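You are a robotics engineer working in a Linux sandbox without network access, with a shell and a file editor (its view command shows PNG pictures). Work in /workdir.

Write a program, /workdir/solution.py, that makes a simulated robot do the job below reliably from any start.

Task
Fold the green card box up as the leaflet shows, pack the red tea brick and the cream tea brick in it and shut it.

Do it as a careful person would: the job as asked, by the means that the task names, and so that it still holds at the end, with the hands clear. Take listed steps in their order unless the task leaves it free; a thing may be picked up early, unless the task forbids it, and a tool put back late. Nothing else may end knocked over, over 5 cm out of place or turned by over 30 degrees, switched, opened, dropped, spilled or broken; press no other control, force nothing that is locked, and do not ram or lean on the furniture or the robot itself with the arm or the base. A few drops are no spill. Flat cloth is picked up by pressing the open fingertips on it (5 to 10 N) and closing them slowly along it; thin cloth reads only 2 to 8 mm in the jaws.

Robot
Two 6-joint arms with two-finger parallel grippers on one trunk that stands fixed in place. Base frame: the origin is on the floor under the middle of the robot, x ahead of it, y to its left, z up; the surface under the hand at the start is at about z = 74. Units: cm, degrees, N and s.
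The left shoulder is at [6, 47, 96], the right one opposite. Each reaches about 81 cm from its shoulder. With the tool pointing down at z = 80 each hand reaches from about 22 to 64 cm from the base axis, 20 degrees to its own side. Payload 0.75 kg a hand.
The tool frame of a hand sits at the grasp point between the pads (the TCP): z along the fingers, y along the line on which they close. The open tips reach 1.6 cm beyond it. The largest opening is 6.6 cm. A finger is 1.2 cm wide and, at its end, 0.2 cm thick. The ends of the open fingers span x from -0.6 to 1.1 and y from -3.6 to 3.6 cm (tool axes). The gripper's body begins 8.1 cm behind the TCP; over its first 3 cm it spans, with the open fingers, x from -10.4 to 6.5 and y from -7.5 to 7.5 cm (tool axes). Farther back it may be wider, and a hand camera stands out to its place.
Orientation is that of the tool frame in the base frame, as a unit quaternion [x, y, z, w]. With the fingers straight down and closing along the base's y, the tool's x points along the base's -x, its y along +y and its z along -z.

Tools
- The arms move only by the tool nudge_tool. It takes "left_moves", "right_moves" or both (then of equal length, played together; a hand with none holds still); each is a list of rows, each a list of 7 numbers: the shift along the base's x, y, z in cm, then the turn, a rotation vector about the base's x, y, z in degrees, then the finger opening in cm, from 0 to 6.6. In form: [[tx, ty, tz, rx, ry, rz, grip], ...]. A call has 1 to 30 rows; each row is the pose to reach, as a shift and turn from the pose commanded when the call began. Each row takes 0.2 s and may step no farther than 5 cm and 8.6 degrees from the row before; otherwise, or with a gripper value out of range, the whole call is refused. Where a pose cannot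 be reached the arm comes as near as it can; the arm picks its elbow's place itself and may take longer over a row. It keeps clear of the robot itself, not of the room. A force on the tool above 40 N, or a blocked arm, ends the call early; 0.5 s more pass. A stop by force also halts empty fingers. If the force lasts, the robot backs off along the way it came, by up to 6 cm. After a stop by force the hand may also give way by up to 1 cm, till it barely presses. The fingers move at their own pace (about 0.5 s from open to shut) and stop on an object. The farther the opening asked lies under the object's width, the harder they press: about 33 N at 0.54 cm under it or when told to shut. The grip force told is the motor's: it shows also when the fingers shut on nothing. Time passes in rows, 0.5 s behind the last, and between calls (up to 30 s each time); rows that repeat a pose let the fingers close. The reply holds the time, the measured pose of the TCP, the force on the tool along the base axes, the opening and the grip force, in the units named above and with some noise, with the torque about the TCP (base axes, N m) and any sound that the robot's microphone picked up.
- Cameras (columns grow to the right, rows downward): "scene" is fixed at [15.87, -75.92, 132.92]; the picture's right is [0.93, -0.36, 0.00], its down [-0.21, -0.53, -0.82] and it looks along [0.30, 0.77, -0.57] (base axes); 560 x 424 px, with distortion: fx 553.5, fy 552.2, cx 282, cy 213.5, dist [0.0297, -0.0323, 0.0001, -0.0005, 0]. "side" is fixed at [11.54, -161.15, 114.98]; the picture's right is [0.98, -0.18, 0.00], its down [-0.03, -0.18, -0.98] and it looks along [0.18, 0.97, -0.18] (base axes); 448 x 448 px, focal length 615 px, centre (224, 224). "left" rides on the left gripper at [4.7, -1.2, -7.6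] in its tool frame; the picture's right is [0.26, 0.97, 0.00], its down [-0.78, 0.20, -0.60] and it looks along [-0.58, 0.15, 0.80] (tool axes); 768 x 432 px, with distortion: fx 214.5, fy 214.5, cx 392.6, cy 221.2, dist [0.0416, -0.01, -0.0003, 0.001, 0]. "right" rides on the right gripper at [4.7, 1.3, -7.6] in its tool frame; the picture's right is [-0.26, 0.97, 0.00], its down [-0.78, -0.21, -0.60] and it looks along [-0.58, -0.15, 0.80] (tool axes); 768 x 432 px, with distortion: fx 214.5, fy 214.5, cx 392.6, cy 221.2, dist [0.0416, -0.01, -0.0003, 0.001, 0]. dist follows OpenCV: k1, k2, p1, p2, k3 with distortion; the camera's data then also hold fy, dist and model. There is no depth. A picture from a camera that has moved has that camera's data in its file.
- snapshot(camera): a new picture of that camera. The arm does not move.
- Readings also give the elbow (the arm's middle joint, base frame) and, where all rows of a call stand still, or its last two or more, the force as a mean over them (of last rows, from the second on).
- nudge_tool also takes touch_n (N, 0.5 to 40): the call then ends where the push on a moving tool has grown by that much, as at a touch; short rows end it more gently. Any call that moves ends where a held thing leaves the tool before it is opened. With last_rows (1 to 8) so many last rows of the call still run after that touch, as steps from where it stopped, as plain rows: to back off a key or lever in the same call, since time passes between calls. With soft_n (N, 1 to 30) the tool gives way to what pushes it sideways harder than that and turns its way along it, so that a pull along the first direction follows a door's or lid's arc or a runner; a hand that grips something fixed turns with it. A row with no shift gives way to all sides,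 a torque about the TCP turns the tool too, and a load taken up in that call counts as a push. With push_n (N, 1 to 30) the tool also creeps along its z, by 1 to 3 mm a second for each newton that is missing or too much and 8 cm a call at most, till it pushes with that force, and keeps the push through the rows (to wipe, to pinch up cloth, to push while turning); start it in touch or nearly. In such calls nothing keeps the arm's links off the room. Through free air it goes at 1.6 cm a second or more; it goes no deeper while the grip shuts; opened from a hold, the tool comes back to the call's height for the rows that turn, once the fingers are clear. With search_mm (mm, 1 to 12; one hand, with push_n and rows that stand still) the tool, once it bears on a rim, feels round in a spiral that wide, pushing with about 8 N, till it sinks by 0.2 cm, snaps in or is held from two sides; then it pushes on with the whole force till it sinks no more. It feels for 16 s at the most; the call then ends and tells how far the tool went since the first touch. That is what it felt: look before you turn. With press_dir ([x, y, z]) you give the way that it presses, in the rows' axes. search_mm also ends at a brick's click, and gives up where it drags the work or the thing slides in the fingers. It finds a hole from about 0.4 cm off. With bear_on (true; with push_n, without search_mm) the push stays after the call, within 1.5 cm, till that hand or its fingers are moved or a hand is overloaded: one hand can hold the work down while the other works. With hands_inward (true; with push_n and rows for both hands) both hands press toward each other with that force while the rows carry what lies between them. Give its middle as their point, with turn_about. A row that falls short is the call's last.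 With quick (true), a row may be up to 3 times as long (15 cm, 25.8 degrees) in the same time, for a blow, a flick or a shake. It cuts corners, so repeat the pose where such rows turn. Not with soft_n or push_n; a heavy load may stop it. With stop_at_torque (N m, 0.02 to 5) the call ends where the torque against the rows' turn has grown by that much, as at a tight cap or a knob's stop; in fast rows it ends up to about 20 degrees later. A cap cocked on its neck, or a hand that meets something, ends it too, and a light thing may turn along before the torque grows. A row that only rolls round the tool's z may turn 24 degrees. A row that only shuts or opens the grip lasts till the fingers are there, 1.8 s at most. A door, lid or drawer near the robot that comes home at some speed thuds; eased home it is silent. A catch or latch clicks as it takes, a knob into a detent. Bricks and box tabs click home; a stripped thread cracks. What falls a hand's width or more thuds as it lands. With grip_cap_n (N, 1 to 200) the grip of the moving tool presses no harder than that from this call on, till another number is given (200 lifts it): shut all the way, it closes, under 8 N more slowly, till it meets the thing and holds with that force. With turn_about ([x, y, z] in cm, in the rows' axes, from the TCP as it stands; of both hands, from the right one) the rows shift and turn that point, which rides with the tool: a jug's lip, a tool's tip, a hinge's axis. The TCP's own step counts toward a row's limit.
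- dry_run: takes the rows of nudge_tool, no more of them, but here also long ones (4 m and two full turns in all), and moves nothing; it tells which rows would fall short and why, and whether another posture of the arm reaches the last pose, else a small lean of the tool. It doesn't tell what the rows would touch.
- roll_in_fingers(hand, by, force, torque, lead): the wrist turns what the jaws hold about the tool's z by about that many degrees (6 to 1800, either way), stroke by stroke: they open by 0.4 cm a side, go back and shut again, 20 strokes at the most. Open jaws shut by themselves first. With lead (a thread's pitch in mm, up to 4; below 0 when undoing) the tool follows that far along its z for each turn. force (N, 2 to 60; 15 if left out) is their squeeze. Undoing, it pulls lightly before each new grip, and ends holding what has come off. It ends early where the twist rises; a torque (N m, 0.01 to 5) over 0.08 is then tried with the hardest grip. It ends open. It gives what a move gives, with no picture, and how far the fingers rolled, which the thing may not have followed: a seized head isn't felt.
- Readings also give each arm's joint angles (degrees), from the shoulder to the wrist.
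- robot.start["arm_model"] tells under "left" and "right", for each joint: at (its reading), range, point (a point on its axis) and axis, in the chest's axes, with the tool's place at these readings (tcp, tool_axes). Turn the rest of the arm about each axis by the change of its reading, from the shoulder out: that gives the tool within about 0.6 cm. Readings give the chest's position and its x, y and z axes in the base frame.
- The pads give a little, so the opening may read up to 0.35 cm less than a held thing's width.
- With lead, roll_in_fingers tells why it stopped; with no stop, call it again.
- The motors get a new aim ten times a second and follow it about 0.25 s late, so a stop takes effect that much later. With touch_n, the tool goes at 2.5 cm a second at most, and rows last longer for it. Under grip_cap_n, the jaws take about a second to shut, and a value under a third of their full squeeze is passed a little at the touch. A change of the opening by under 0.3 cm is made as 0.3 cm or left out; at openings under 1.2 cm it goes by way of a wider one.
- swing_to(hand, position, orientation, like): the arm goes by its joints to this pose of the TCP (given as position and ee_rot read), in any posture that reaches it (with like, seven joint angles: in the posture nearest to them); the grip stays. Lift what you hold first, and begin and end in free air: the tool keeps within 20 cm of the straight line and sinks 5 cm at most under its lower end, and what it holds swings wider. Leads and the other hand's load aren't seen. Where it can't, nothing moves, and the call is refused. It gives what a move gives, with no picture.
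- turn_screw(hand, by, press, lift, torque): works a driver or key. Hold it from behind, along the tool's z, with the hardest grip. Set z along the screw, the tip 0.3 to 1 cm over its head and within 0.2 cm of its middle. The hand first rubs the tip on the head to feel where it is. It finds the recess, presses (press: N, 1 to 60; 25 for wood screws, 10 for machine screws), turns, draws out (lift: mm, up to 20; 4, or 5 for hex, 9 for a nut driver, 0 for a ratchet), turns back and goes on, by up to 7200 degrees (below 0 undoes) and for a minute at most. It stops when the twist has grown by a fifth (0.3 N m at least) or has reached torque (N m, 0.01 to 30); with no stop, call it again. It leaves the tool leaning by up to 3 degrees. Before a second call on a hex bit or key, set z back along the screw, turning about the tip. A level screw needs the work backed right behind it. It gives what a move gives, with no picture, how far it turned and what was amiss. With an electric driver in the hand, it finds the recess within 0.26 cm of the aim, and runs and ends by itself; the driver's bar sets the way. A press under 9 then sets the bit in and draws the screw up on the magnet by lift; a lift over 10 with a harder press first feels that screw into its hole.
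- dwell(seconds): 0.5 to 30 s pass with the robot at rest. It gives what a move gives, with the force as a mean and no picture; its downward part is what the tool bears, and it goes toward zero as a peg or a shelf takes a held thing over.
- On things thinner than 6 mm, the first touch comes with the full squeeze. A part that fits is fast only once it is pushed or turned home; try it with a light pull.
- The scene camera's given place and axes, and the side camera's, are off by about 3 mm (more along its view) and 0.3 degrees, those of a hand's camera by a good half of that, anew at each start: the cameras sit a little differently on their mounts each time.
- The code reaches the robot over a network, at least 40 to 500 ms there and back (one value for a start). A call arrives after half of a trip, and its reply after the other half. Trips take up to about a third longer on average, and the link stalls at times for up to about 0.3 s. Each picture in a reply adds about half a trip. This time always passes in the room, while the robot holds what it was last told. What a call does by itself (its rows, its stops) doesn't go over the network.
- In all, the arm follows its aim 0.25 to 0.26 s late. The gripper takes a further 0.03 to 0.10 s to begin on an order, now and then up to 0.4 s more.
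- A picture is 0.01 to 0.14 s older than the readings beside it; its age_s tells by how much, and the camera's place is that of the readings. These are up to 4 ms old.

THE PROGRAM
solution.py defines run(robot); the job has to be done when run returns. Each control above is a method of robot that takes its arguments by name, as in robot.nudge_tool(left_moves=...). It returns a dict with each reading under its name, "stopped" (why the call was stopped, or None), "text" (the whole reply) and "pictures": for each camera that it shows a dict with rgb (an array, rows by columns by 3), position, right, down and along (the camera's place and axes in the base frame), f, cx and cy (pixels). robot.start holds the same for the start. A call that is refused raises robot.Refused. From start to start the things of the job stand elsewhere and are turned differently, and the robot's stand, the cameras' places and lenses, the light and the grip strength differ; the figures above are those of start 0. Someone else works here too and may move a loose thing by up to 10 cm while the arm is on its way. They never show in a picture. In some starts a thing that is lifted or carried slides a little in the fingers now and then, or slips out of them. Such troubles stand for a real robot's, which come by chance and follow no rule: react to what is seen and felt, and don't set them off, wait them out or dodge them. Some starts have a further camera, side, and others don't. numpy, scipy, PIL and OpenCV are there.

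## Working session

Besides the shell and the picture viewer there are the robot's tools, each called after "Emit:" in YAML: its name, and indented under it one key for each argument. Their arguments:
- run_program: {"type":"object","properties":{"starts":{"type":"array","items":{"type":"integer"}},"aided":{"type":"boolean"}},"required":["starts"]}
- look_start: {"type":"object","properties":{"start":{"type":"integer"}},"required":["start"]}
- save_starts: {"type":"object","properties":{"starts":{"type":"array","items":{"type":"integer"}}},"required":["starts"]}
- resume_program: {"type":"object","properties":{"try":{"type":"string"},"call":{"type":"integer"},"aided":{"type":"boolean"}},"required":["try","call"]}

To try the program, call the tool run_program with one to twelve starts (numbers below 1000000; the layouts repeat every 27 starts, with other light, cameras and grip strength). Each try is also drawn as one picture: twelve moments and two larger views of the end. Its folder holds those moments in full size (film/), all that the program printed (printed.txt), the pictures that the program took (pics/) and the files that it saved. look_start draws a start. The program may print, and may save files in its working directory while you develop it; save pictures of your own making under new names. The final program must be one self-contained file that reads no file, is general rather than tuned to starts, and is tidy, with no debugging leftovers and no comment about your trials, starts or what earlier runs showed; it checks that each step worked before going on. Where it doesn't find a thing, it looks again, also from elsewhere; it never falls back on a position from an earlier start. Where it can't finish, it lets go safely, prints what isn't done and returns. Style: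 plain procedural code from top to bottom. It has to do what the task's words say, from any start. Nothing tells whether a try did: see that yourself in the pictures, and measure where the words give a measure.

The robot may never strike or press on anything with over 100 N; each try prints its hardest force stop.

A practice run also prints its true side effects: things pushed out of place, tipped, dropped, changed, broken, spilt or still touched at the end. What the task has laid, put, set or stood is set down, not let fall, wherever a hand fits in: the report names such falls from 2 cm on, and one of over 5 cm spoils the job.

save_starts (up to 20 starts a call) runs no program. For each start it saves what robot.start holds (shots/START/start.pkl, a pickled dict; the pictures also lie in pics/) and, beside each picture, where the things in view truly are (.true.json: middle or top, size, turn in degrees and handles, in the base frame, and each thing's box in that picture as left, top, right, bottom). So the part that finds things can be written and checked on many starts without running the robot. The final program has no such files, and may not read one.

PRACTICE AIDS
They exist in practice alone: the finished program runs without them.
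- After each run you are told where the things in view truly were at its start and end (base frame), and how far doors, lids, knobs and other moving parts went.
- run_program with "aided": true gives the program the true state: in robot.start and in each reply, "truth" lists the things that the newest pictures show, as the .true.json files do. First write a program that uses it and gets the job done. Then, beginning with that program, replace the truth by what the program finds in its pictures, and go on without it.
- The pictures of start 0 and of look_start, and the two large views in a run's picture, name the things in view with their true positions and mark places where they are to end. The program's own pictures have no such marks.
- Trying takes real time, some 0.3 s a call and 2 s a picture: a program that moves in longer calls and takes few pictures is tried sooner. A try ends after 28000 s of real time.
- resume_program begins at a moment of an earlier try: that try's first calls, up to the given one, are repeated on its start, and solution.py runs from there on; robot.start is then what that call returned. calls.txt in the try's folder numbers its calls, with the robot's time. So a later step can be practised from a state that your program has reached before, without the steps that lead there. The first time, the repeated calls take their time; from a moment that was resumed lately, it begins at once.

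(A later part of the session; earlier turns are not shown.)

```bash
cd /workdir && ls src dev && wc -l src/*.py && cat solution.py | head -20
```

```text
dev:
__pycache__
blank.npy
brick_eval.py
brick_set.py
brick_tex.py
bricks.pkl
build.py
built_v10.py
cal_11_15.pkl
cal_11_22.pkl
calib1.py
calib2.py
calib3.py
cam.py
cases.pkl
contacts.py
dry.py
ed.py
ends.py
ends2.py
exp.py
exp_lift.py
exp_prise.py
exp_tuck.py
fric.py
fric2.py
geom.py
h.py
jtrace.py
lay.py
lib.py
lint.py
maps.py
o1.txt
o2.txt
old_60_fold.py
pics.py
poses.pkl
pp.py
prises.py
rec.py
sc.py
show.py
shuts.py
slid.py
src_v1
src_v10
src_v11
src_v12
src_v2
src_v3
src_v4
src_v5
src_v6
src_v7
src_v8
src_v9
stiff.py
sub.py
t.py
t1.py
t10.py
t11.py
t12.py
t13.py
t14.py
t15.py
t16.py
t17.py
t18.py
t2.py
t3.py
t4.py
t5.py
t6.py
t7.py
t8.py
t9.py
tb.py
tf.py
tl.py
trace.py
ts.py
tt.py
tv.py
vis.py
world.py
wrap.py

src:
10_base.py
20_arm.py
30_box.py
40_see.py
42_find.py
45_room.py
50_moves.py
60_fold.py
62_ears.py
65_carry.py
70_front.py
75_bricks.py
78_back.py
80_lid.py
90_run.py
    77 src/10_base.py
   200 src/20_arm.py
   133 src/30_box.py
   320 src/40_see.py
   123 src/42_find.py
    83 src/45_room.py
   189 src/50_moves.py
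   197 src/60_fold.py
   119 src/62_ears.py
   136 src/65_carry.py
   235 src/70_front.py
   250 src/75_bricks.py
   126 src/78_back.py
   170 src/80_lid.py
    20 src/90_run.py
  2378 total
import sys; sys.path.insert(0,'/workdir/dev')
import h
def run(robot):
    h.DEV.update(resume=('94_206',721), first='shut', last='shut', loud=True)
    h.run(h.Rec(robot))
```

```bash
cd /workdir && cat src/60_fold.py && cat src/78_back.py
```

```text
# ---------------------------------------------------------------- folding panels that lie on the table

# panel: the middle of its crease, the way out to its edge, its width
STRIPS = {'flap': ((-23.8, 0), (-1, 0), 3.2)}
for tag, sign in SIGN.items():
    STRIPS['side' + tag] = ((0, sign * 7.65), (0, sign), 4.15)
    STRIPS['wing' + tag] = ((-18.4, sign * 7.2), (0, sign), 3.35)
MOST_LEAN = 42


def slope(name):
    """The angle between a panel and the table."""
    return X[ANGLE[name]]


def across(out, lean, style):
    """Tool axes with the jaws across a crease. The fingers lean inward, and tilt along the crease as the style says."""
    (cos, sin), (flip, tilt) = ray(lean), style
    opens = out * cos + EZ * sin
    return turn(opens * tilt) @ axes(out * sin - EZ * cos, flip * opens)


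def corner(style):
    """How much lower than the middle of a tilted fingertip its corner lies."""
    return 0.5 * abs(np.sin(style[1] * RAD))


def straddle(name, style, inset, lean, grip, lift=0.0):
    """Tool pose with one fingertip on the card inside a crease and the other, leaning up from it, outside."""
    (u, v), out, _ = STRIPS[name]
    out = toward(*out, 0)
    M = across(out, lean, style)
    height = CARD + lift + 0.2 * max(np.sin(lean * RAD), 0)
    tip = at(u, v, height) - out * inset - across(out, lean, (1, 0))[:, 2] * corner(style)
    return tip - M @ tip_of(-style[0], grip), M, grip


def astride(name, style, angle, radius, grip):
    """Tool pose with the fingers on either face of a panel, their tips at a radius from its crease."""
    (u, v), out, _ = STRIPS[name]
    out, (cos, sin) = toward(*out, 0), ray(angle)
    M = across(out, angle - 90, style)
    return at(u, v, CARD / 2) + (out * cos + EZ * sin) * (radius + corner(style)) - M @ TIP, M, grip


def best_style(hand, way_for):
    """The way round of the jaws and the least tilt that leave a way room enough: that room, and the style."""
    best = None
    for tilt in (0, 10, -10, 18, -18, 25, -25, 32, -32):
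        for flip in (1, -1):
            spare = min(room(hand, way_for((flip, tilt))), 1.5) - 0.02 * abs(tilt)
            best = (spare, (flip, tilt)) if best is None or spare > best[0] else best
        if best[0] > 1.3 - 0.02 * abs(tilt):
            break
    return best


def fingertip(hand, side):
    p, M = tool(hand)
    return p + M @ tip_of(side, opening(hand))


def feel_flat_edge(hand, name, style, inset, grip):
    """Rolls on the outer fingertip, which stands on the table, till the inner one lands. Gives that lean."""
    lean, lowest = -(CARD / grip) / RAD - 3, np.inf
    for _ in range(9):
        ARM[hand]['spot'] = tip_of(0, grip)
        go(hand, *straddle(name, style, inset, lean, grip, -CARD - grip * np.sin(lean * RAD)), push=-EZ * 6)
        height = fingertip(hand, style[0])[2]
        if height > lowest + 0.025:
            break
        lean, lowest = lean + 1, min(lowest, height)
    return lean - max(height - lowest, 0) / grip / RAD


def prise(hand, name, style):
    """Grips from the card inside the crease to the panel's edge, and turns the hand up about the inner fingertip.

    The edge of a flat panel is held by friction alone, so once it is off the table the hand presses and grips harder.
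    """
    (u, v), out, width = STRIPS[name]
    out, rest, flip = toward(*out, 0), max(slope(name), 0), style[0]
    flat = rest < 4
    inset = min(5.8 - width * np.cos(rest * RAD), 1.2 + rest / 16, 2.4)
    lean, span = -5.5 if flat else -1, inset + width * np.cos(rest * RAD)

    def turned(first, last, count):
        return [(*straddle(name, style, inset, angle, np.interp(angle, (lean, MOST_LEAN), (span - 0.2, width)))[:2], None)
                for angle in np.linspace(first, last, count + 1)[1:]]

    go(hand, *straddle(name, style, inset, lean, span + 0.7, width * np.sin(rest * RAD) + 0.9), pace=2.0)
    settle(hand)
    lean = feel_flat_edge(hand, name, style, inset, span + 0.7) - 0.8 if flat else lean - 0.45
    press = -EZ * (24 if flat else 18)
    ARM[hand]['spot'] = tip_of(-flip * (0.6 if flat else 1), span)
    go(hand, *straddle(name, style, inset, lean, span + 0.7), push=-EZ * 4, rest=0)
    go(hand, push=press, rest=0)
    go(hand, *straddle(name, style, inset, lean, span - 0.2)[:2], width - 1.4, push=press - out * 3, grip_cap_n=12, rest=3)
    ARM[hand]['spot'] = tip_of(-flip, span)
    caught=(opening(hand), round(float(fingertip(hand,flip)[2]-fingertip(hand,-flip)[2]),2))  # dev
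    if flat:
        follow(hand, turned(lean, lean + 4, 2), rest=0)
        go(hand, push=press - EZ * np.clip(26 - NOW['reply'][hand + '_ft_force'][2], 0, 11) - out * 4)
        follow(hand, turned(lean + 4, 17, 7), rest=0, grip_cap_n=(15, 19, 17)[NOW['tries'] % 3])
    follow(hand, turned(17, MOST_LEAN, 5) if flat else turned(lean, MOST_LEAN, 9), spin=6, push=-EZ * 18 - out * 3)
    note(hand, f'prise {name} rest {rest:.0f} a {inset:.1f} lean {lean:.1f} span {span:.2f} got {caught}->{opening(hand)} f {NOW["reply"][hand+"_finger_force"]}', name)  # dev
    inset = (at(u, v, 0) - fingertip(hand, -flip)) @ out
    way = [straddle(name, style, inset, *step) for step in np.linspace((MOST_LEAN, opening(hand)), (30, 6.2), 5)]
    go(hand, *way[0], push=-EZ * 8, grip_cap_n=200, rest=0)
    follow(hand, way[1:], push=-EZ * 4, rest=0)
    follow(hand, [straddle(name, style, inset, 30, 6.2, 0.5)], push=(0, 0, 0), rest=0)
    follow(hand, [straddle(name, style, inset, 30, 6.2, 5), over(name, style)], pace=2.0, spin=7)


def over(name, style):
    """Tool pose in free air over a crease."""
    return straddle(name, style, 3.0, 0, 6.6, 6)


def bending(name, style, inset, angle):
    """Tool pose with one fingertip planted inside a crease and the other on the panel's outer face."""
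    radius, (cos, sin) = 0.62 * min(STRIPS[name][2], inset), ray(angle)
    span, height = inset + radius * cos + sin * CARD / 2, radius * sin - (1 + cos) * CARD / 2
    return straddle(name, style, inset, np.arctan2(height, span) / RAD, min(np.hypot(span, height), 6.6))


def bend(hand, name, style, goal):
    """Turns a raised panel on about its crease, well past upright, since it springs back."""
    rest, width = slope(name), STRIPS[name][2]
    inset = min(width + 0.6, 5.9 - width * np.cos(rest * RAD))
    go(hand, *straddle(name, style, inset, 5, 6.6, 4), pace=2.0)
    settle(hand, 0.2)
    ARM[hand]['spot'] = tip_of(-style[0], 4)
    go(hand, *straddle(name, style, inset, 5, 6.6), push=-EZ * 3, rest=0)
    go(hand, push=-EZ * 14, rest=0)
    follow(hand, [bending(name, style, inset, angle) for angle in np.linspace(rest, goal, 14)],
           pace=0.4, push=-EZ * 18, rest=3)
    note(hand, f'bend {name} rest {rest:.0f} g {opening(hand)} f {NOW["reply"][hand+"_finger_force"]} tips {local(fingertip(hand,-style[0]))} {local(fingertip(hand,style[0]))} want {goal}', name)  # dev
    NOW['robot'].dwell(seconds=10)
    follow(hand, [bending(name, style, inset, angle) for angle in np.linspace(goal, 0.6 * goal - 5, 6)[1:]]
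           + [straddle(name, style, inset, 12, 6.6)], push=-EZ * 5, rest=0)
    go(hand, *straddle(name, style, inset, 12, 6.6, 0.5), push=(0, 0, 0), rest=0)
    follow(hand, [straddle(name, style, inset, 12, 6.6, 4.5), over(name, style)], pace=2.0, spin=7)


def strip_way(name, style):
    """The main poses that folding a panel up goes through."""
    return [straddle(name, style, inset, lean, 5) for inset, lean in ((1.2, -5), (1.2, 20), (2.7, MOST_LEAN), (4.2, 30))]


def plan_strip(name):
    """The room there is for folding a panel up, and the style and the hand that have most."""
    (u, v), out, width = STRIPS[name]
    landing = at(u, v, 0) + np.outer((-4.5, width + 1.2), toward(*out, 0))
    ground = min(on_table(landing).min(), gap_to_things(landing[1:]) - 1)
    if ground < 0:
        return ground, None, None
    plans = [(*best_style(hand, lambda style: strip_way(name, style)), hand) for hand in HANDS]
    spare, style, hand = max(plans, key=lambda plan: plan[0])
    return min(spare - 0.015 * abs(style[1]), ground + 0.5), style, hand


def work_strip(name, goal):
    """Lifts a panel, or bends it on to a goal once it stands high enough for that."""
    arrange(lambda: plan_strip(name)[0], (40, 13, -50))
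    _, style, hand = plan_strip(name)
    park(other(hand))
    approach(hand, lambda: over(name, style))
    NOW['tries'] += 1
    low = slope(name) < (46 if NOW['tries'] < 8 else 37)
    try:
        if low:
            prise(hand, name, style)
        else:
            NOW['bends'] += 1
            bend(hand, name, style, goal)
    finally:
        expect({name: slope(name) + 22 if low else 0.55 * goal})
        doubt(slice(0, 3), 0.9)
    look(hand)
    for _ in range(0 if slope(name) < 46 else 3):
        before = X[:3].copy(), slope(name)
        expect({name: slope(name)}, 20)
        look(hand, False)
        if apart(X[:3], before[0]) < 0.8 and abs(slope(name) - before[1]) < 5:
            break


def fold_strip(name, goal, enough):
    """Bends a panel up to a goal, so that it springs back to about enough; each further bend gains less."""
    NOW.update(tries=0, bends=0)
    till(lambda: slope(name) >= enough + 3 - 3 * NOW['bends'], lambda: work_strip(name, goal), 14, f'the {name} is not up')


def fold_sides():
    for name in sorted(('side+', 'side-'), key=lambda name: -plan_strip(name)[0]):
        fold_strip(name, 150, 78)
# ---------------------------------------------------------------- the back wall, the wings and the flap

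WING_POSE = (44, 7, -70)


def best_flip(way_for):
    return max((room('left', way_for(flip)), flip) for flip in (1, -1))


def tipped(pose, angle):
    """A tool pose that goes along as the box tips forward on its front edge."""
    edge, R = at(7.05, 0, 0), turn(toward(0, angle, 0))
    return edge + R @ (pose[0] - edge), R @ pose[1], pose[2]


def under_lid(flip, back, away=0.0):
    """Tool pose with the shut fingers under the end of the lid."""
    end = on_panel('flap', (-27, 0), dict(back=back, lid=0, flap=0))[0]
    M, (cos, sin) = across(toward(1, 0, 0), np.interp(back, (55, 100), (55, 38)), (flip, 0)), ray(max(back, 55))
    return end + toward(cos, 0, -sin) * 3.6 - toward(sin, 0, cos) * 0.4 - toward(away, 0, 0) - M @ TIP, M, 0.0


def plan_hold(other_way, tip=0):
    """The room the right hand has for holding the box by its front wall and tipping it, and its style."""
    spare, style = best_style('right', lambda style: [tipped(clamping(style, 3, 0, height), angle)
                                                      for height, angle in ((7.5, 0), (1.2, 0), (1.2, tip))])
    return min(spare, room('right', [clamping(style, 0, -3, 1.2)], other_way)) + 0.4, style


@contextlib.contextmanager
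def holding(style):
    """Meanwhile the right hand holds the box by its front wall."""
    park('left')
    approach('right', lambda: clamping(style, 3.2, -3, 7.5))
    settle('right', 0.3)
    go('right', *clamping(style, 3.2, -3, 1.2))
    go('right', grip=0)
    if opening('right') < 0.3:
        raise Jam('the front wall is not between the fingers')
    ARM['right']['spot'] = TIP
    go('right', push=-EZ * 7)
    yield
    go('right', grip=3.2, push=(0, 0, 0))
    go('right', *clamping(style, 3.2, -3, 7.5))
    look('left')


def plan_back():
    """The room there is for raising the back wall, the left hand's way round, and the right hand's style."""
    spare, flip = best_flip(lambda flip: [under_lid(flip, *step) for step in ((18, 5), (18, 0), (45, 4), (70, 0), (101, 0))])
    hold = plan_hold((), 14) if spare > 0 else (spare, None)
    return min(spare, hold[0]), flip, hold[1]


def raise_back():
    """The right hand tips the box till the left gets under the lid, and holds it while that pushes the back wall up."""
    arrange(lambda: plan_back()[0], WING_POSE, 3)
    _, flip, style = plan_back()
    rest = X[ANGLE['back']] + 0.8 * X[ANGLE['lid']]
    low, tip = max(rest - 4, 18), np.clip(0.6 * (24 - rest), 0, 14)
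    with holding(style):
        approach('left', lambda: drawn_back(under_lid(flip, low, 5), 0, 6))
        go('right', *tipped(clamping(style, 0, 0, 1.2), tip), push=(0, 0, 0), spin=3)
        note('left', f'tipped {tip}', 'lid')  # dev
        follow('left', [under_lid(flip, low, 5), under_lid(flip, low)])
        go('right', *clamping(style, 0, 3, 1.2), push=-EZ * 7, spin=3)
        X[:2] += (tool('right')[0] - aimed('right')[0])[:2]
        note('left', 'lowered', 'lid')  # dev
        expect({'back': 45}, 15)
        follow('left', [under_lid(flip, back) for back in np.linspace(low, 101, 20)])
        note('left', 'back up', 'lid')  # dev
        NOW['robot'].dwell(seconds=10)
        follow('left', [under_lid(flip, back) for back in np.linspace(101, 45, 12)] + [under_lid(flip, 45, 5)])
        shift('left', EZ * 8)


def on_lid_edge(name, style, angle, grip, back=0.0):
    """Tool pose with the fingers on either face of a wing or the flap.

    They keep the lid taut, and late in the turn they take it up or down, which gives the arm room.
    """
    (flip, skew, rise), sign = style, SIGN.get(name[-1])
    spot, along, late = ((-21, 9.8 * sign), ray(-skew * sign), 100) if sign else ((-25.5, 0), ray(skew), 70)
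    angles = {name: angle, 'back': X[ANGLE['back']] + rise * max(angle - late, 0)}
    p, M, _ = pinching(name, spot, along, flip, grip, angles, back)
    return p - on_panel('lid', (0, 0), angles)[1][:, 0] * min(angle - X[ANGLE[name]], 60) / 150, M, grip


def next_turn(name):
    """How far a wing or the flap is to be turned next, and the skews of the fingers and rises of the lid that suit."""
    if name == 'flap':
        return 112 + 6 * NOW['bends'], ((0, -0.45), (15, -0.45))
    if X[ANGLE[name]] < 62:
        return 125, ((10, 0), (0, 0), (18, 0))
    return 163, ((45, 0), (45, 0.25), (45, 0.5), (49, 0))


def plan_edge(name):
    """The room there is for the next turn of a wing or the flap, and the styles of the left and the right hand."""
    (goal, ways), rest, plans = next_turn(name), X[ANGLE[name]], []
    for k, style in enumerate((flip, *way) for way in ways for flip in (1, -1)):
        way = [on_lid_edge(name, style, rest, 2.4, 9)] + [on_lid_edge(name, style, angle, 0)
                                                          for angle in np.linspace(rest, goal, 8)]
        plans.append((min(room('left', way), 2) - 0.05 * k, style, way[-1:]))
    spare, style, way = max(plans, key=lambda plan: plan[0])
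    hold = plan_hold(way) if spare > 0 else (spare, None)
    return min(spare, hold[0]), style, hold[1]


def work_edge(name):
    """The right hand holds the box while the left turns a wing or the flap in."""
    arrange(lambda: plan_edge(name)[0], WING_POSE)
    (_, style, hold), goal = plan_edge(name), next_turn(name)[0]
    print('edge', name, goal, round(_, 1), style)  # dev
    with holding(hold):
        approach('left', lambda: on_lid_edge(name, style, X[ANGLE[name]], 2.4, 9))
        NOW['bends'] += goal != 125
        expect({'flap': X[ANGLE['flap']]}, 10)
        turn_panel('left', name, functools.partial(on_lid_edge, name, style), goal, 9)


def fold_lid_edges():
    """Folds the wings and the flap in; the flap is to stay springy, since that is what holds the lid shut."""
    for name, enough in (('wing+', 89), ('wing-', 89), ('flap', 57)):
        NOW['bends'] = 0
        till(lambda: X[ANGLE[name]] >= enough - NOW['bends'], lambda: work_edge(name), 8, f'the {name} is not in')
```

```bash
cd /workdir && cat src/10_base.py src/20_arm.py src/30_box.py src/90_run.py
```

```text
"""Folds the green card box as the leaflet shows, packs the two tea bricks and shuts it.

Lengths are in cm, angles in degrees, forces in N.  Places on the box are given as (u, v, h):
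u toward its front wall, v along that wall, h above the table.
"""
import contextlib
import functools
import itertools
import re

import cv2
import numpy as np
from scipy.ndimage import maximum_filter1d
from scipy.spatial.transform import Rotation

TABLE = 74.0
HANDS = ('left', 'right')
EX, EY, EZ = np.eye(3)
RAD = np.pi / 180

# What is known, with its covariance: the box's x, y and heading, the angles of its 14 creases,
# each arm's joint offsets, and each camera's mounting error.
OFFSET = {'left': slice(17, 23), 'right': slice(23, 29)}
MOUNT = {name: slice(29 + 6 * k, 35 + 6 * k) for k, name in enumerate(('left', 'right', 'scene', 'side'))}
X = np.zeros(53)
COV = np.zeros((53, 53))
NOW = {}  # the robot, its last reply, and notes on the work in hand
ARM = {hand: {} for hand in HANDS}  # what each arm has been told
BRICKS = {}  # colour: x, y and angle of a brick that lies on the table


class GiveUp(Exception):
    """A step that could not be done."""


class Jam(Exception):
    """A move that ended early."""


# ---------------------------------------------------------------- geometry

def unit(v):
    return np.asarray(v, float) / np.linalg.norm(v)


def turn(vector):
    return cv2.Rodrigues(np.asarray(vector, float) * RAD)[0]


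def turn_of(M):
    return Rotation.from_matrix(M).as_rotvec() / RAD


def wrap(angle):
    return (angle + 180) % 360 - 180


def heading(angle):
    return np.array([np.cos(angle * RAD), np.sin(angle * RAD), 0.0])


def ray(angle):
    return heading(angle)[:2]


def axes(along, jaws):
    """Tool axes with the fingers along one direction, closing as near as can be along the other."""
    z = unit(along)
    y = unit(jaws - z * (jaws @ z))
    return np.column_stack([np.cross(y, z), y, z])


def leaning(azimuth, tilt, roll=0):
    """Fingers tilted from straight down toward an azimuth; at roll 0 the camera is on the low side."""
    return turn(EZ * azimuth) @ turn(-EY * tilt) @ np.diag([-1.0, 1, -1]) @ turn(EZ * roll)


# ---------------------------------------------------------------- the arms

UPPER_ARM, FOREARM, HAND, ELBOW_SET = 30.59, 30.0, 20.0, 11.31
STIFFNESS = np.array([90, 310, 280, 75, 105, 23]) * RAD   # N m a degree
FRICTION = np.array([0.17, 0.75, 0.48, 0.08, 0.08, 0.25])  # degrees that a joint trails its command
JOINT_LOW = np.array([-170, -95, 20, -150, 12, -168])
JOINT_HIGH = np.array([170, 64, 160, 150, 120, 168])
WRIST_TO_TOOL = np.array([[0, 0, 1.0], [0, 1, 0], [-1, 0, 0]])


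def joints(hand, p, M):
    """Joint angles for a tool pose; beyond reach they are those of the stretched arm."""
    w = p - HAND * M[:, 2] - ARM[hand]['shoulder']
    out, far = np.hypot(w[0], w[1]), min(np.linalg.norm(w), UPPER_ARM + FOREARM - 1e-3)
    waist = np.arctan2(w[1], w[0]) / RAD
    rise = np.arctan2(w[2], out) + np.arccos((UPPER_ARM ** 2 + far ** 2 - FOREARM ** 2) / (2 * UPPER_ARM * far))
    pitch = np.arctan2(w[2] - UPPER_ARM * np.sin(rise), out - UPPER_ARM * np.cos(rise)) / RAD
    shoulder = 90 - rise / RAD - ELBOW_SET
    N = (turn(EZ * waist) @ turn(-EY * pitch)).T @ M @ WRIST_TO_TOOL.T
    wrist = np.array([np.arctan2(N[1, 0], -N[2, 0]), np.arccos(np.clip(N[0, 0], -1, 1)), np.arctan2(N[0, 1], N[0, 2])])
    return np.r_[waist, shoulder, 90 - pitch - shoulder, wrist / RAD]


def chain(hand, q):
    """Tool pose, and each joint's axis and a point on it."""
    shoulder = ARM[hand]['shoulder']
    A = turn(EZ * q[0])
    elbow = shoulder + UPPER_ARM * (A @ turn(EY * (q[1] + ELBOW_SET)))[:, 2]
    B = A @ turn(EY * (q[1] + q[2] - 90)) @ turn(EX * q[3])
    wrist = elbow + FOREARM * B[:, 0]
    M = B @ turn(EY * q[4]) @ turn(EX * q[5]) @ WRIST_TO_TOOL
    return (wrist + HAND * M[:, 2], M, np.array([EZ, A[:, 1], A[:, 1], B[:, 0], B[:, 1], M[:, 2]]),
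            np.array([shoulder, shoulder, elbow, wrist, wrist, wrist]))


def margin(hand, way):
    """Degrees left to the nearest joint limit along a way through (place, axes, ...)."""
    q = np.unwrap([joints(hand, p, M) for p, M, *_ in way], period=360, axis=0)
    return min((q - JOINT_LOW).min(), (JOINT_HIGH - q).min())


def give(hand, q, force):
    """How far the joints yield when the pushing spot of the tool pushes with a force."""
    p, M, axis, point = chain(hand, q)
    return np.cross(axis, p + M @ ARM[hand]['spot'] - point) @ force / 100 / STIFFNESS


def sag(hand, q):
    """How far the joints yield under the arm's own weight."""
    _, M, _, point = chain(hand, q)
    out = (point[[2, 3]] - point[0]) @ heading(q[0])
    hand_out = out[1] + 10 * M[:, 2] @ heading(q[0])
    return np.array([0, 0.018 * out[0] + 0.015 * hand_out, 0.018 * (hand_out - out[0]), 0, 0, 0])


def read_joints(hand):
    reply = NOW['reply']
    return joints(hand, np.array(reply[hand + '_position']), Rotation.from_quat(reply[hand + '_ee_rot']).as_matrix())


def tool(hand):
    """Where the tool truly is."""
    return chain(hand, read_joints(hand) + X[OFFSET[hand]])[:2]


def opening(hand):
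    return NOW['reply'][hand + '_grip_width']


def forget_command(hand):
    """Takes up the pose where the arm stands as the one aimed at."""
    q = read_joints(hand)
    ARM[hand].update(aim=q, slack=np.zeros(6), trim=np.zeros(6), push=np.zeros(3),
                     command=chain(hand, q - sag(hand, q))[:2], unsure=np.diag([0.5] * 3 + [0.8] * 3) ** 2)


def recall_command(hand):
    """After a move through free air: corrects the copy kept of the commanded pose by where the arm came to."""
    arm = ARM[hand]
    (p, M), read = arm['command'], read_joints(hand)
    q = joints(hand, p, M)
    _, _, axis, point = chain(hand, q)
    change = np.linalg.inv(np.vstack([np.cross(axis, p - point).T * RAD, M.T @ axis.T]))
    noise = np.diag(0.25 + FRICTION * (1.3 - np.abs(arm['slack']))) ** 2
    gain = arm['unsure'] @ change.T @ np.linalg.inv(change @ arm['unsure'] @ change.T + noise)
    step = gain @ wrap(read - q - sag(hand, read) + FRICTION * arm['slack'])
    arm['command'] = p + step[:3], M @ turn(step[3:])
    arm['unsure'] = arm['unsure'] - gain @ change @ arm['unsure'] + np.diag([0.02] * 3 + [0.04] * 3) ** 2


def command_for(hand, q, push):
    """The pose to command so that the arm, with its sag and friction, comes to q and pushes as asked."""
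    arm = ARM[hand]
    load = give(hand, q, push)
    step = q - arm['aim'] + load - give(hand, q, arm['push'])
    arm['slack'] = np.clip(arm['slack'] + step / 0.06, -1, 1)
    arm['aim'], arm['push'] = q, push
    slack = np.where(arm['slack'] * load < -0.1, 0, arm['slack'])
    return chain(hand, q + load + arm['trim'] + FRICTION * slack - sag(hand, q))[:2]


def send(hand, poses, carrying=False, **options):
    """Plays a list of (place, axes, opening)."""
    arm = ARM[hand]
    while poses:
        p0, M0 = arm['command']
        rows = [[float(value) for value in (*(p - p0), *turn_of(M @ M0.T), np.clip(grip, 0, 6.6))]
                for p, M, grip in poses[:30]]
        reply = NOW['reply'] = NOW['robot'].nudge_tool(**{hand + '_moves': rows}, **options)
        NOW['clicks'] += ''.join(re.findall('heard:.*', reply['text'])).count('click')
        p, M, arm['grip'] = poses[len(rows) - 1]
        arm['command'] = p, M
        lost = re.search(r'row (\d+).*left the tool', reply['stopped'] or '')
        if lost and not carrying:
            kept = {key: arm[key] for key in ('aim', 'slack', 'push')}
            forget_command(hand)
            arm.update(kept)
            poses = poses[min(int(lost[1]), len(poses) - 1):]
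            poses = between((*arm['command'], poses[0][2]), poses[0], 4.8, 8.4) + poses[1:]
        elif reply['stopped'] or 'out of reach' in reply['text']:
            forget_command(hand)
            raise Jam(reply['stopped'] or 'out of reach')
        else:
            poses = poses[30:]


def between(a, b, pace, spin):
    """Evenly spaced (place, axes, opening) from just after a up to b."""
    rotation = turn_of(b[1] @ a[1].T)
    count = int(np.ceil(max(np.linalg.norm(b[0] - a[0]) / pace, np.linalg.norm(rotation) / spin, 1)))
    return [(a[0] + (b[0] - a[0]) * f, turn(rotation * f) @ a[1], a[2] + (b[2] - a[2]) * f)
            for f in np.arange(1, count + 1) / count]


def aimed(hand):
    """The true pose and the opening that were last aimed at."""
    return (*chain(hand, ARM[hand]['aim'] + X[OFFSET[hand]])[:2], ARM[hand]['grip'])


def run_joints(hand, path, push=None, rest=1, **options):
    """Runs along a list of (true joint angles, opening) while the push goes over to the new one."""
    arm = ARM[hand]
    old, new = arm['push'], arm['push'] if push is None else np.asarray(push, float)
    poses = [(*arm['command'], arm['grip'])]
    for k, (q, grip) in enumerate(path):
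        force = old + (new - old) * (k + 1) / len(path)
        poses += between(poses[-1], (*command_for(hand, q - X[OFFSET[hand]], force), grip), 4.8, 8.4)
    send(hand, poses[1:] + poses[-1:] * rest, **options)


def follow(hand, way, pace=1.5, spin=5.0, **options):
    """Runs in straight lines through true (place, axes, opening); None keeps the one before."""
    poses = [aimed(hand)]
    for stop in way:
        stop = [old if new is None else new for old, new in zip(poses[-1], stop)]
        lowest = min((stop[0] + stop[1] @ tip_of(side, max(stop[2], 0)))[2] for side in (1, -1))
        stop[0] = stop[0] + EZ * max(TABLE - 0.12 - lowest, 0)
        poses += between(poses[-1], stop, pace, spin)
    run_joints(hand, [(joints(hand, p, M), grip) for p, M, grip in poses[1:]], **options)


def go(hand, p=None, M=None, grip=None, **options):
    follow(hand, [(p, M, grip)], **options)


def shift(hand, by, **options):
    go(hand, aimed(hand)[0] + by, **options)


def settle(hand, within=0.12):
    """Corrects the command till the tool stands where it was aimed; each joint comes in again from the same side."""
    arm = ARM[hand]
    for _ in range(3):
        goal, (p, M) = aimed(hand), tool(hand)
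        error = wrap(arm['aim'] - read_joints(hand))
        if np.linalg.norm(goal[0] - p) < within and np.linalg.norm(turn_of(goal[1] @ M.T)) < 8 * within:
            return
        if np.abs(error).max() > 3:
            forget_command(hand)
            go(hand, *goal)
            continue
        arm['trim'] = np.clip(arm['trim'] + error, -2.5, 2.5)
        q, back = joints(hand, *goal[:2]), np.where(arm['slack'] < 0, 0.3, -0.3)
        run_joints(hand, [(q + back * f, goal[2]) for f in (1, 1, 0.5, 0)])


def begin(robot):
    """Starts afresh from the first readings."""
    start = robot.start
    NOW.update(robot=robot, reply=start, clicks=0, tucks=0, locked=set(), edge=(0, -np.inf), leaflet=(EX * 999, 0))
    BRICKS.clear()
    for hand in HANDS:
        ARM[hand].update(shoulder=np.array(start['chest position']) + start['arm_model'][hand]['point'][1], grip=6.6,
                         spot=np.zeros(3))
        forget_command(hand)
    X[:] = 0
    COV[:] = np.diag(np.r_[np.full(17, 0.1), [0.7, 0.6, 0.7, 1.5, 1.0, 1.8] * 2,
                           ([0.17] * 3 + [0.18] * 3) * 2, ([0.4] * 3 + [0.3] * 3) * 2] ** 2)


# ---------------------------------------------------------------- the box

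CARD = 0.27


def both_sides(half):
    return half + [(u, -v) for u, v in reversed(half)]


# name: panel it hangs on, a point of its crease, the crease's axis, its outline on the flat blank
PANELS = {
    'base': (None, None, None, both_sides([(-6.9, 7.68), (6.92, 7.68)])),
    'front': ('base', (6.92, 0), (0, -1), both_sides([(6.92, 7.7), (11.02, 7.7)])),
    'top': ('front', (11.02, 0), (0, -1), both_sides([(11.02, 7.7), (11.3, 7.7), (11.3, 7.35), (11.7, 7.35)])),
    'inner': ('top', (11.7, 0), (0, -1),
              both_sides([(11.7, 7.35), (15.75, 7.1), (15.75, 5.9), (16.05, 5.8), (16.05, 2.6), (15.75, 2.5)])),
    'back': ('base', (-6.9, 0), (0, 1), both_sides([(-11.01, 7.65), (-6.9, 7.65)])),
    'lid': ('back', (-11.01, 0), (0, 1), both_sides([(-23.8, 7.25), (-11.01, 7.25)])),
    'flap': ('lid', (-23.8, 0), (0, 1), both_sides([(-27.0, 5.55), (-23.8, 6.7)]))}
SIGN = {'+': 1, '-': -1}
for tag, sign in SIGN.items():
    for name, parent, crease, axis, outline in (
            ('side', 'base', (0, 7.65), (sign, 0), [(-6.57, 7.65), (-6.57, 11.8), (6.57, 11.8), (6.57, 7.65)]),
            ('front ear', 'side' + tag, (6.57, 7.65), (0, -1),
             [(6.57, 8.0), (6.57, 11.6), (10.2, 11.6), (12.05, 10.55), (12.05, 8.0)]),
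            ('back ear', 'side' + tag, (-6.57, 7.65), (0, 1),
             [(-11.32, 7.95), (-11.32, 10.55), (-9.3, 11.6), (-6.57, 11.6), (-6.57, 7.95)]),
            ('wing', 'lid', (-11.01, 7.2), (sign, 0),
             [(-23.0, 7.2), (-21.75, 10.55), (-15.1, 10.55), (-13.8, 9.9), (-12.7, 9.1), (-11.9, 8.27), (-11.45, 7.2)])):
        PANELS[name + tag] = (parent, (crease[0], sign * crease[1]), axis, [(u, sign * v) for u, v in outline][::sign])
NAMES = list(PANELS)
ANGLE = {name: 2 + k for k, name in enumerate(NAMES) if k}
SLOTS = [[(6.27, sign * 2.4), (6.67, sign * 2.4), (6.67, sign * 6.0), (6.27, sign * 6.0)][::sign] for sign in (1, -1)]


def panel_frames(state):
    """For each panel the turn and shift that take (u, v, 0) of the flat blank to its place."""
    turns, shifts = [turn(EZ * state[2])], [np.array([state[0], state[1], TABLE + CARD / 2])]
    for name in NAMES[1:]:
        parent, crease, axis, _ = PANELS[name]
        k, crease = NAMES.index(parent), np.array([*crease, 0.0])
        fold = turn(np.array([*axis, 0.0]) * state[ANGLE[name]])
        shifts.append(shifts[k] + turns[k] @ (crease - fold @ crease))
        turns.append(turns[k] @ fold)
    return np.array(turns), np.array(shifts)


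def state_with(angles):
    """What is known, with some creases at other angles."""
    state = X.copy()
    for crease in angles:
        state[ANGLE[crease]] = angles[crease]
    return state


def on_panel(name, spot, angles=()):
    """A spot of the flat blank where it would be with some creases at other angles, and its panel's axes."""
    turns, shifts = panel_frames(state_with(angles))
    k = NAMES.index(name)
    return turns[k] @ [*spot, 0] + shifts[k], turns[k]


def at(u, v, h):
    """A place given from the middle of the box's base."""
    return np.array([X[0], X[1], TABLE]) + toward(u, v, h)


def toward(u, v, h):
    return turn(EZ * X[2]) @ np.array([u, v, h], float)


def inside(outline, points):
    """Which of some points lie within an outline."""
    a = np.array(outline)
    b = np.roll(a, -1, 0)
    x, y = points[:, :1], points[:, 1:2]
    rise = np.where(b[:, 1] == a[:, 1], 1e-9, b[:, 1] - a[:, 1])
    crossed = ((a[:, 1] > y) != (b[:, 1] > y)) & (x < a[:, 0] + (y - a[:, 1]) * (b[:, 0] - a[:, 0]) / rise)
    return crossed.sum(1) % 2 == 1


def hangs_on(name, root):
    return name is not None and (name == root or hangs_on(PANELS[name][0], root))


def borders(name):
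    """The straight pieces of a panel's outline: their starts, their runs, and which of them are creases."""
    outlines = [np.array(outline) for outline in [PANELS[name][3]] + (SLOTS if name == 'base' else [])]
    starts = np.vstack(outlines)
    runs = np.vstack([np.roll(outline, -1, 0) - outline for outline in outlines])
    beyond = starts + runs / 2 + 0.08 * runs[:, ::-1] * [-1, 1] / np.linalg.norm(runs, axis=1, keepdims=True)
    joined = [PANELS[part][3] for part in NAMES if PANELS[part][0] == name or PANELS[name][0] == part]
    return starts, runs, np.any([inside(outline, beyond) for outline in joined], axis=0)


def edge_points():
    """Points along all outlines, on both faces of the card: their panel, their place on it, the outline's direction."""
    rows = []
    for k, (starts, runs, _) in enumerate(BORDERS):
        for start, piece in zip(starts, runs):
            count = int(np.linalg.norm(piece) / 0.45)
            rows += [[k, *(start + piece * (n + 0.5) / count), face * CARD / 2, *unit(piece), 0]
                     for n in range(count) for face in (1, -1)]
    rows = np.array(rows)
    return rows[:, 0].astype(int), rows[:, 1:4], rows[:, 4:]


def outline_points(state):
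    turns, shifts = panel_frames(state)
    return np.einsum('nij,nj->ni', turns[EDGE_PANEL], EDGE_POINT) + shifts[EDGE_PANEL]


def cast(frames, eye, rays):
    """How far rays from an eye go till they meet the card, and whether they meet green there: cut edges are brown."""
    far, green = np.full(len(rays), np.inf), np.zeros(len(rays), bool)
    for own, place, (starts, runs, creases) in zip(*frames, BORDERS):
        origin, d = (eye - place) @ own, rays @ own + 1e-9
        w = starts - origin[:2]
        det = d[:, :1] * runs[:, 1] - d[:, 1:2] * runs[:, 0]
        t, f = (w[:, 0] * runs[:, 1] - w[:, 1] * runs[:, 0]) / det, (w[:, 0] * d[:, 1:2] - w[:, 1] * d[:, :1]) / det
        crosses = (f >= 0) & (f < 1) & (t > 0)
        face = (np.sign(origin[2]) * CARD / 2 - origin[2]) / d[:, 2:]
        on_face = (face > 0) & ((crosses & (t > face)).sum(1, keepdims=True) % 2 == 1)
        hits = np.hstack([np.where(crosses & (np.abs(origin[2] + t * d[:, 2:]) <= CARD / 2), t, np.inf),
                          np.where(on_face, face, np.inf)])
        nearer = hits.min(1) < far
        far[nearer], green[nearer] = hits.min(1)[nearer], np.r_[creases, True][hits[nearer].argmin(1)]
    return far, green


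BORDERS = [borders(name) for name in NAMES]
EDGE_PANEL, EDGE_POINT, EDGE_RUN = edge_points()
MOVED_BY = np.array([[hangs_on(name, root) for root in NAMES[1:]] for name in NAMES])
# ---------------------------------------------------------------- the job

def run(robot):
    """Goes through the leaflet's steps; each one checks that it has worked."""
    begin(robot)
    steps = [('find the things', survey), ('make room', clear_ground), ('fold the sides up', fold_sides),
             ('fold the ears in', fold_ears), ('make the front wall', fold_front),
             ('raise the back wall', lambda: till(lambda: X[ANGLE['back']] > 38, raise_back, 4, 'the back wall is not up')),
             ('fold the wings and the flap in', fold_lid_edges),
             ('pack the red brick', lambda: pack_brick('red')), ('pack the cream brick', lambda: pack_brick('cream')),
             ('shut the lid', lambda: till(is_shut, shut, 7, 'the lid does not stay shut'))]
    steps = dev_steps(steps)  # dev
    try:
        while steps:
            mark(steps[0][0])  # dev
            steps[0][1]()
            del steps[0]
    except (GiveUp, Jam, robot.Refused, np.linalg.LinAlgError) as trouble:
        print(f'Stopped: {trouble}. Not done: {", ".join(name for name, _ in steps)}.')
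    back_off()
```

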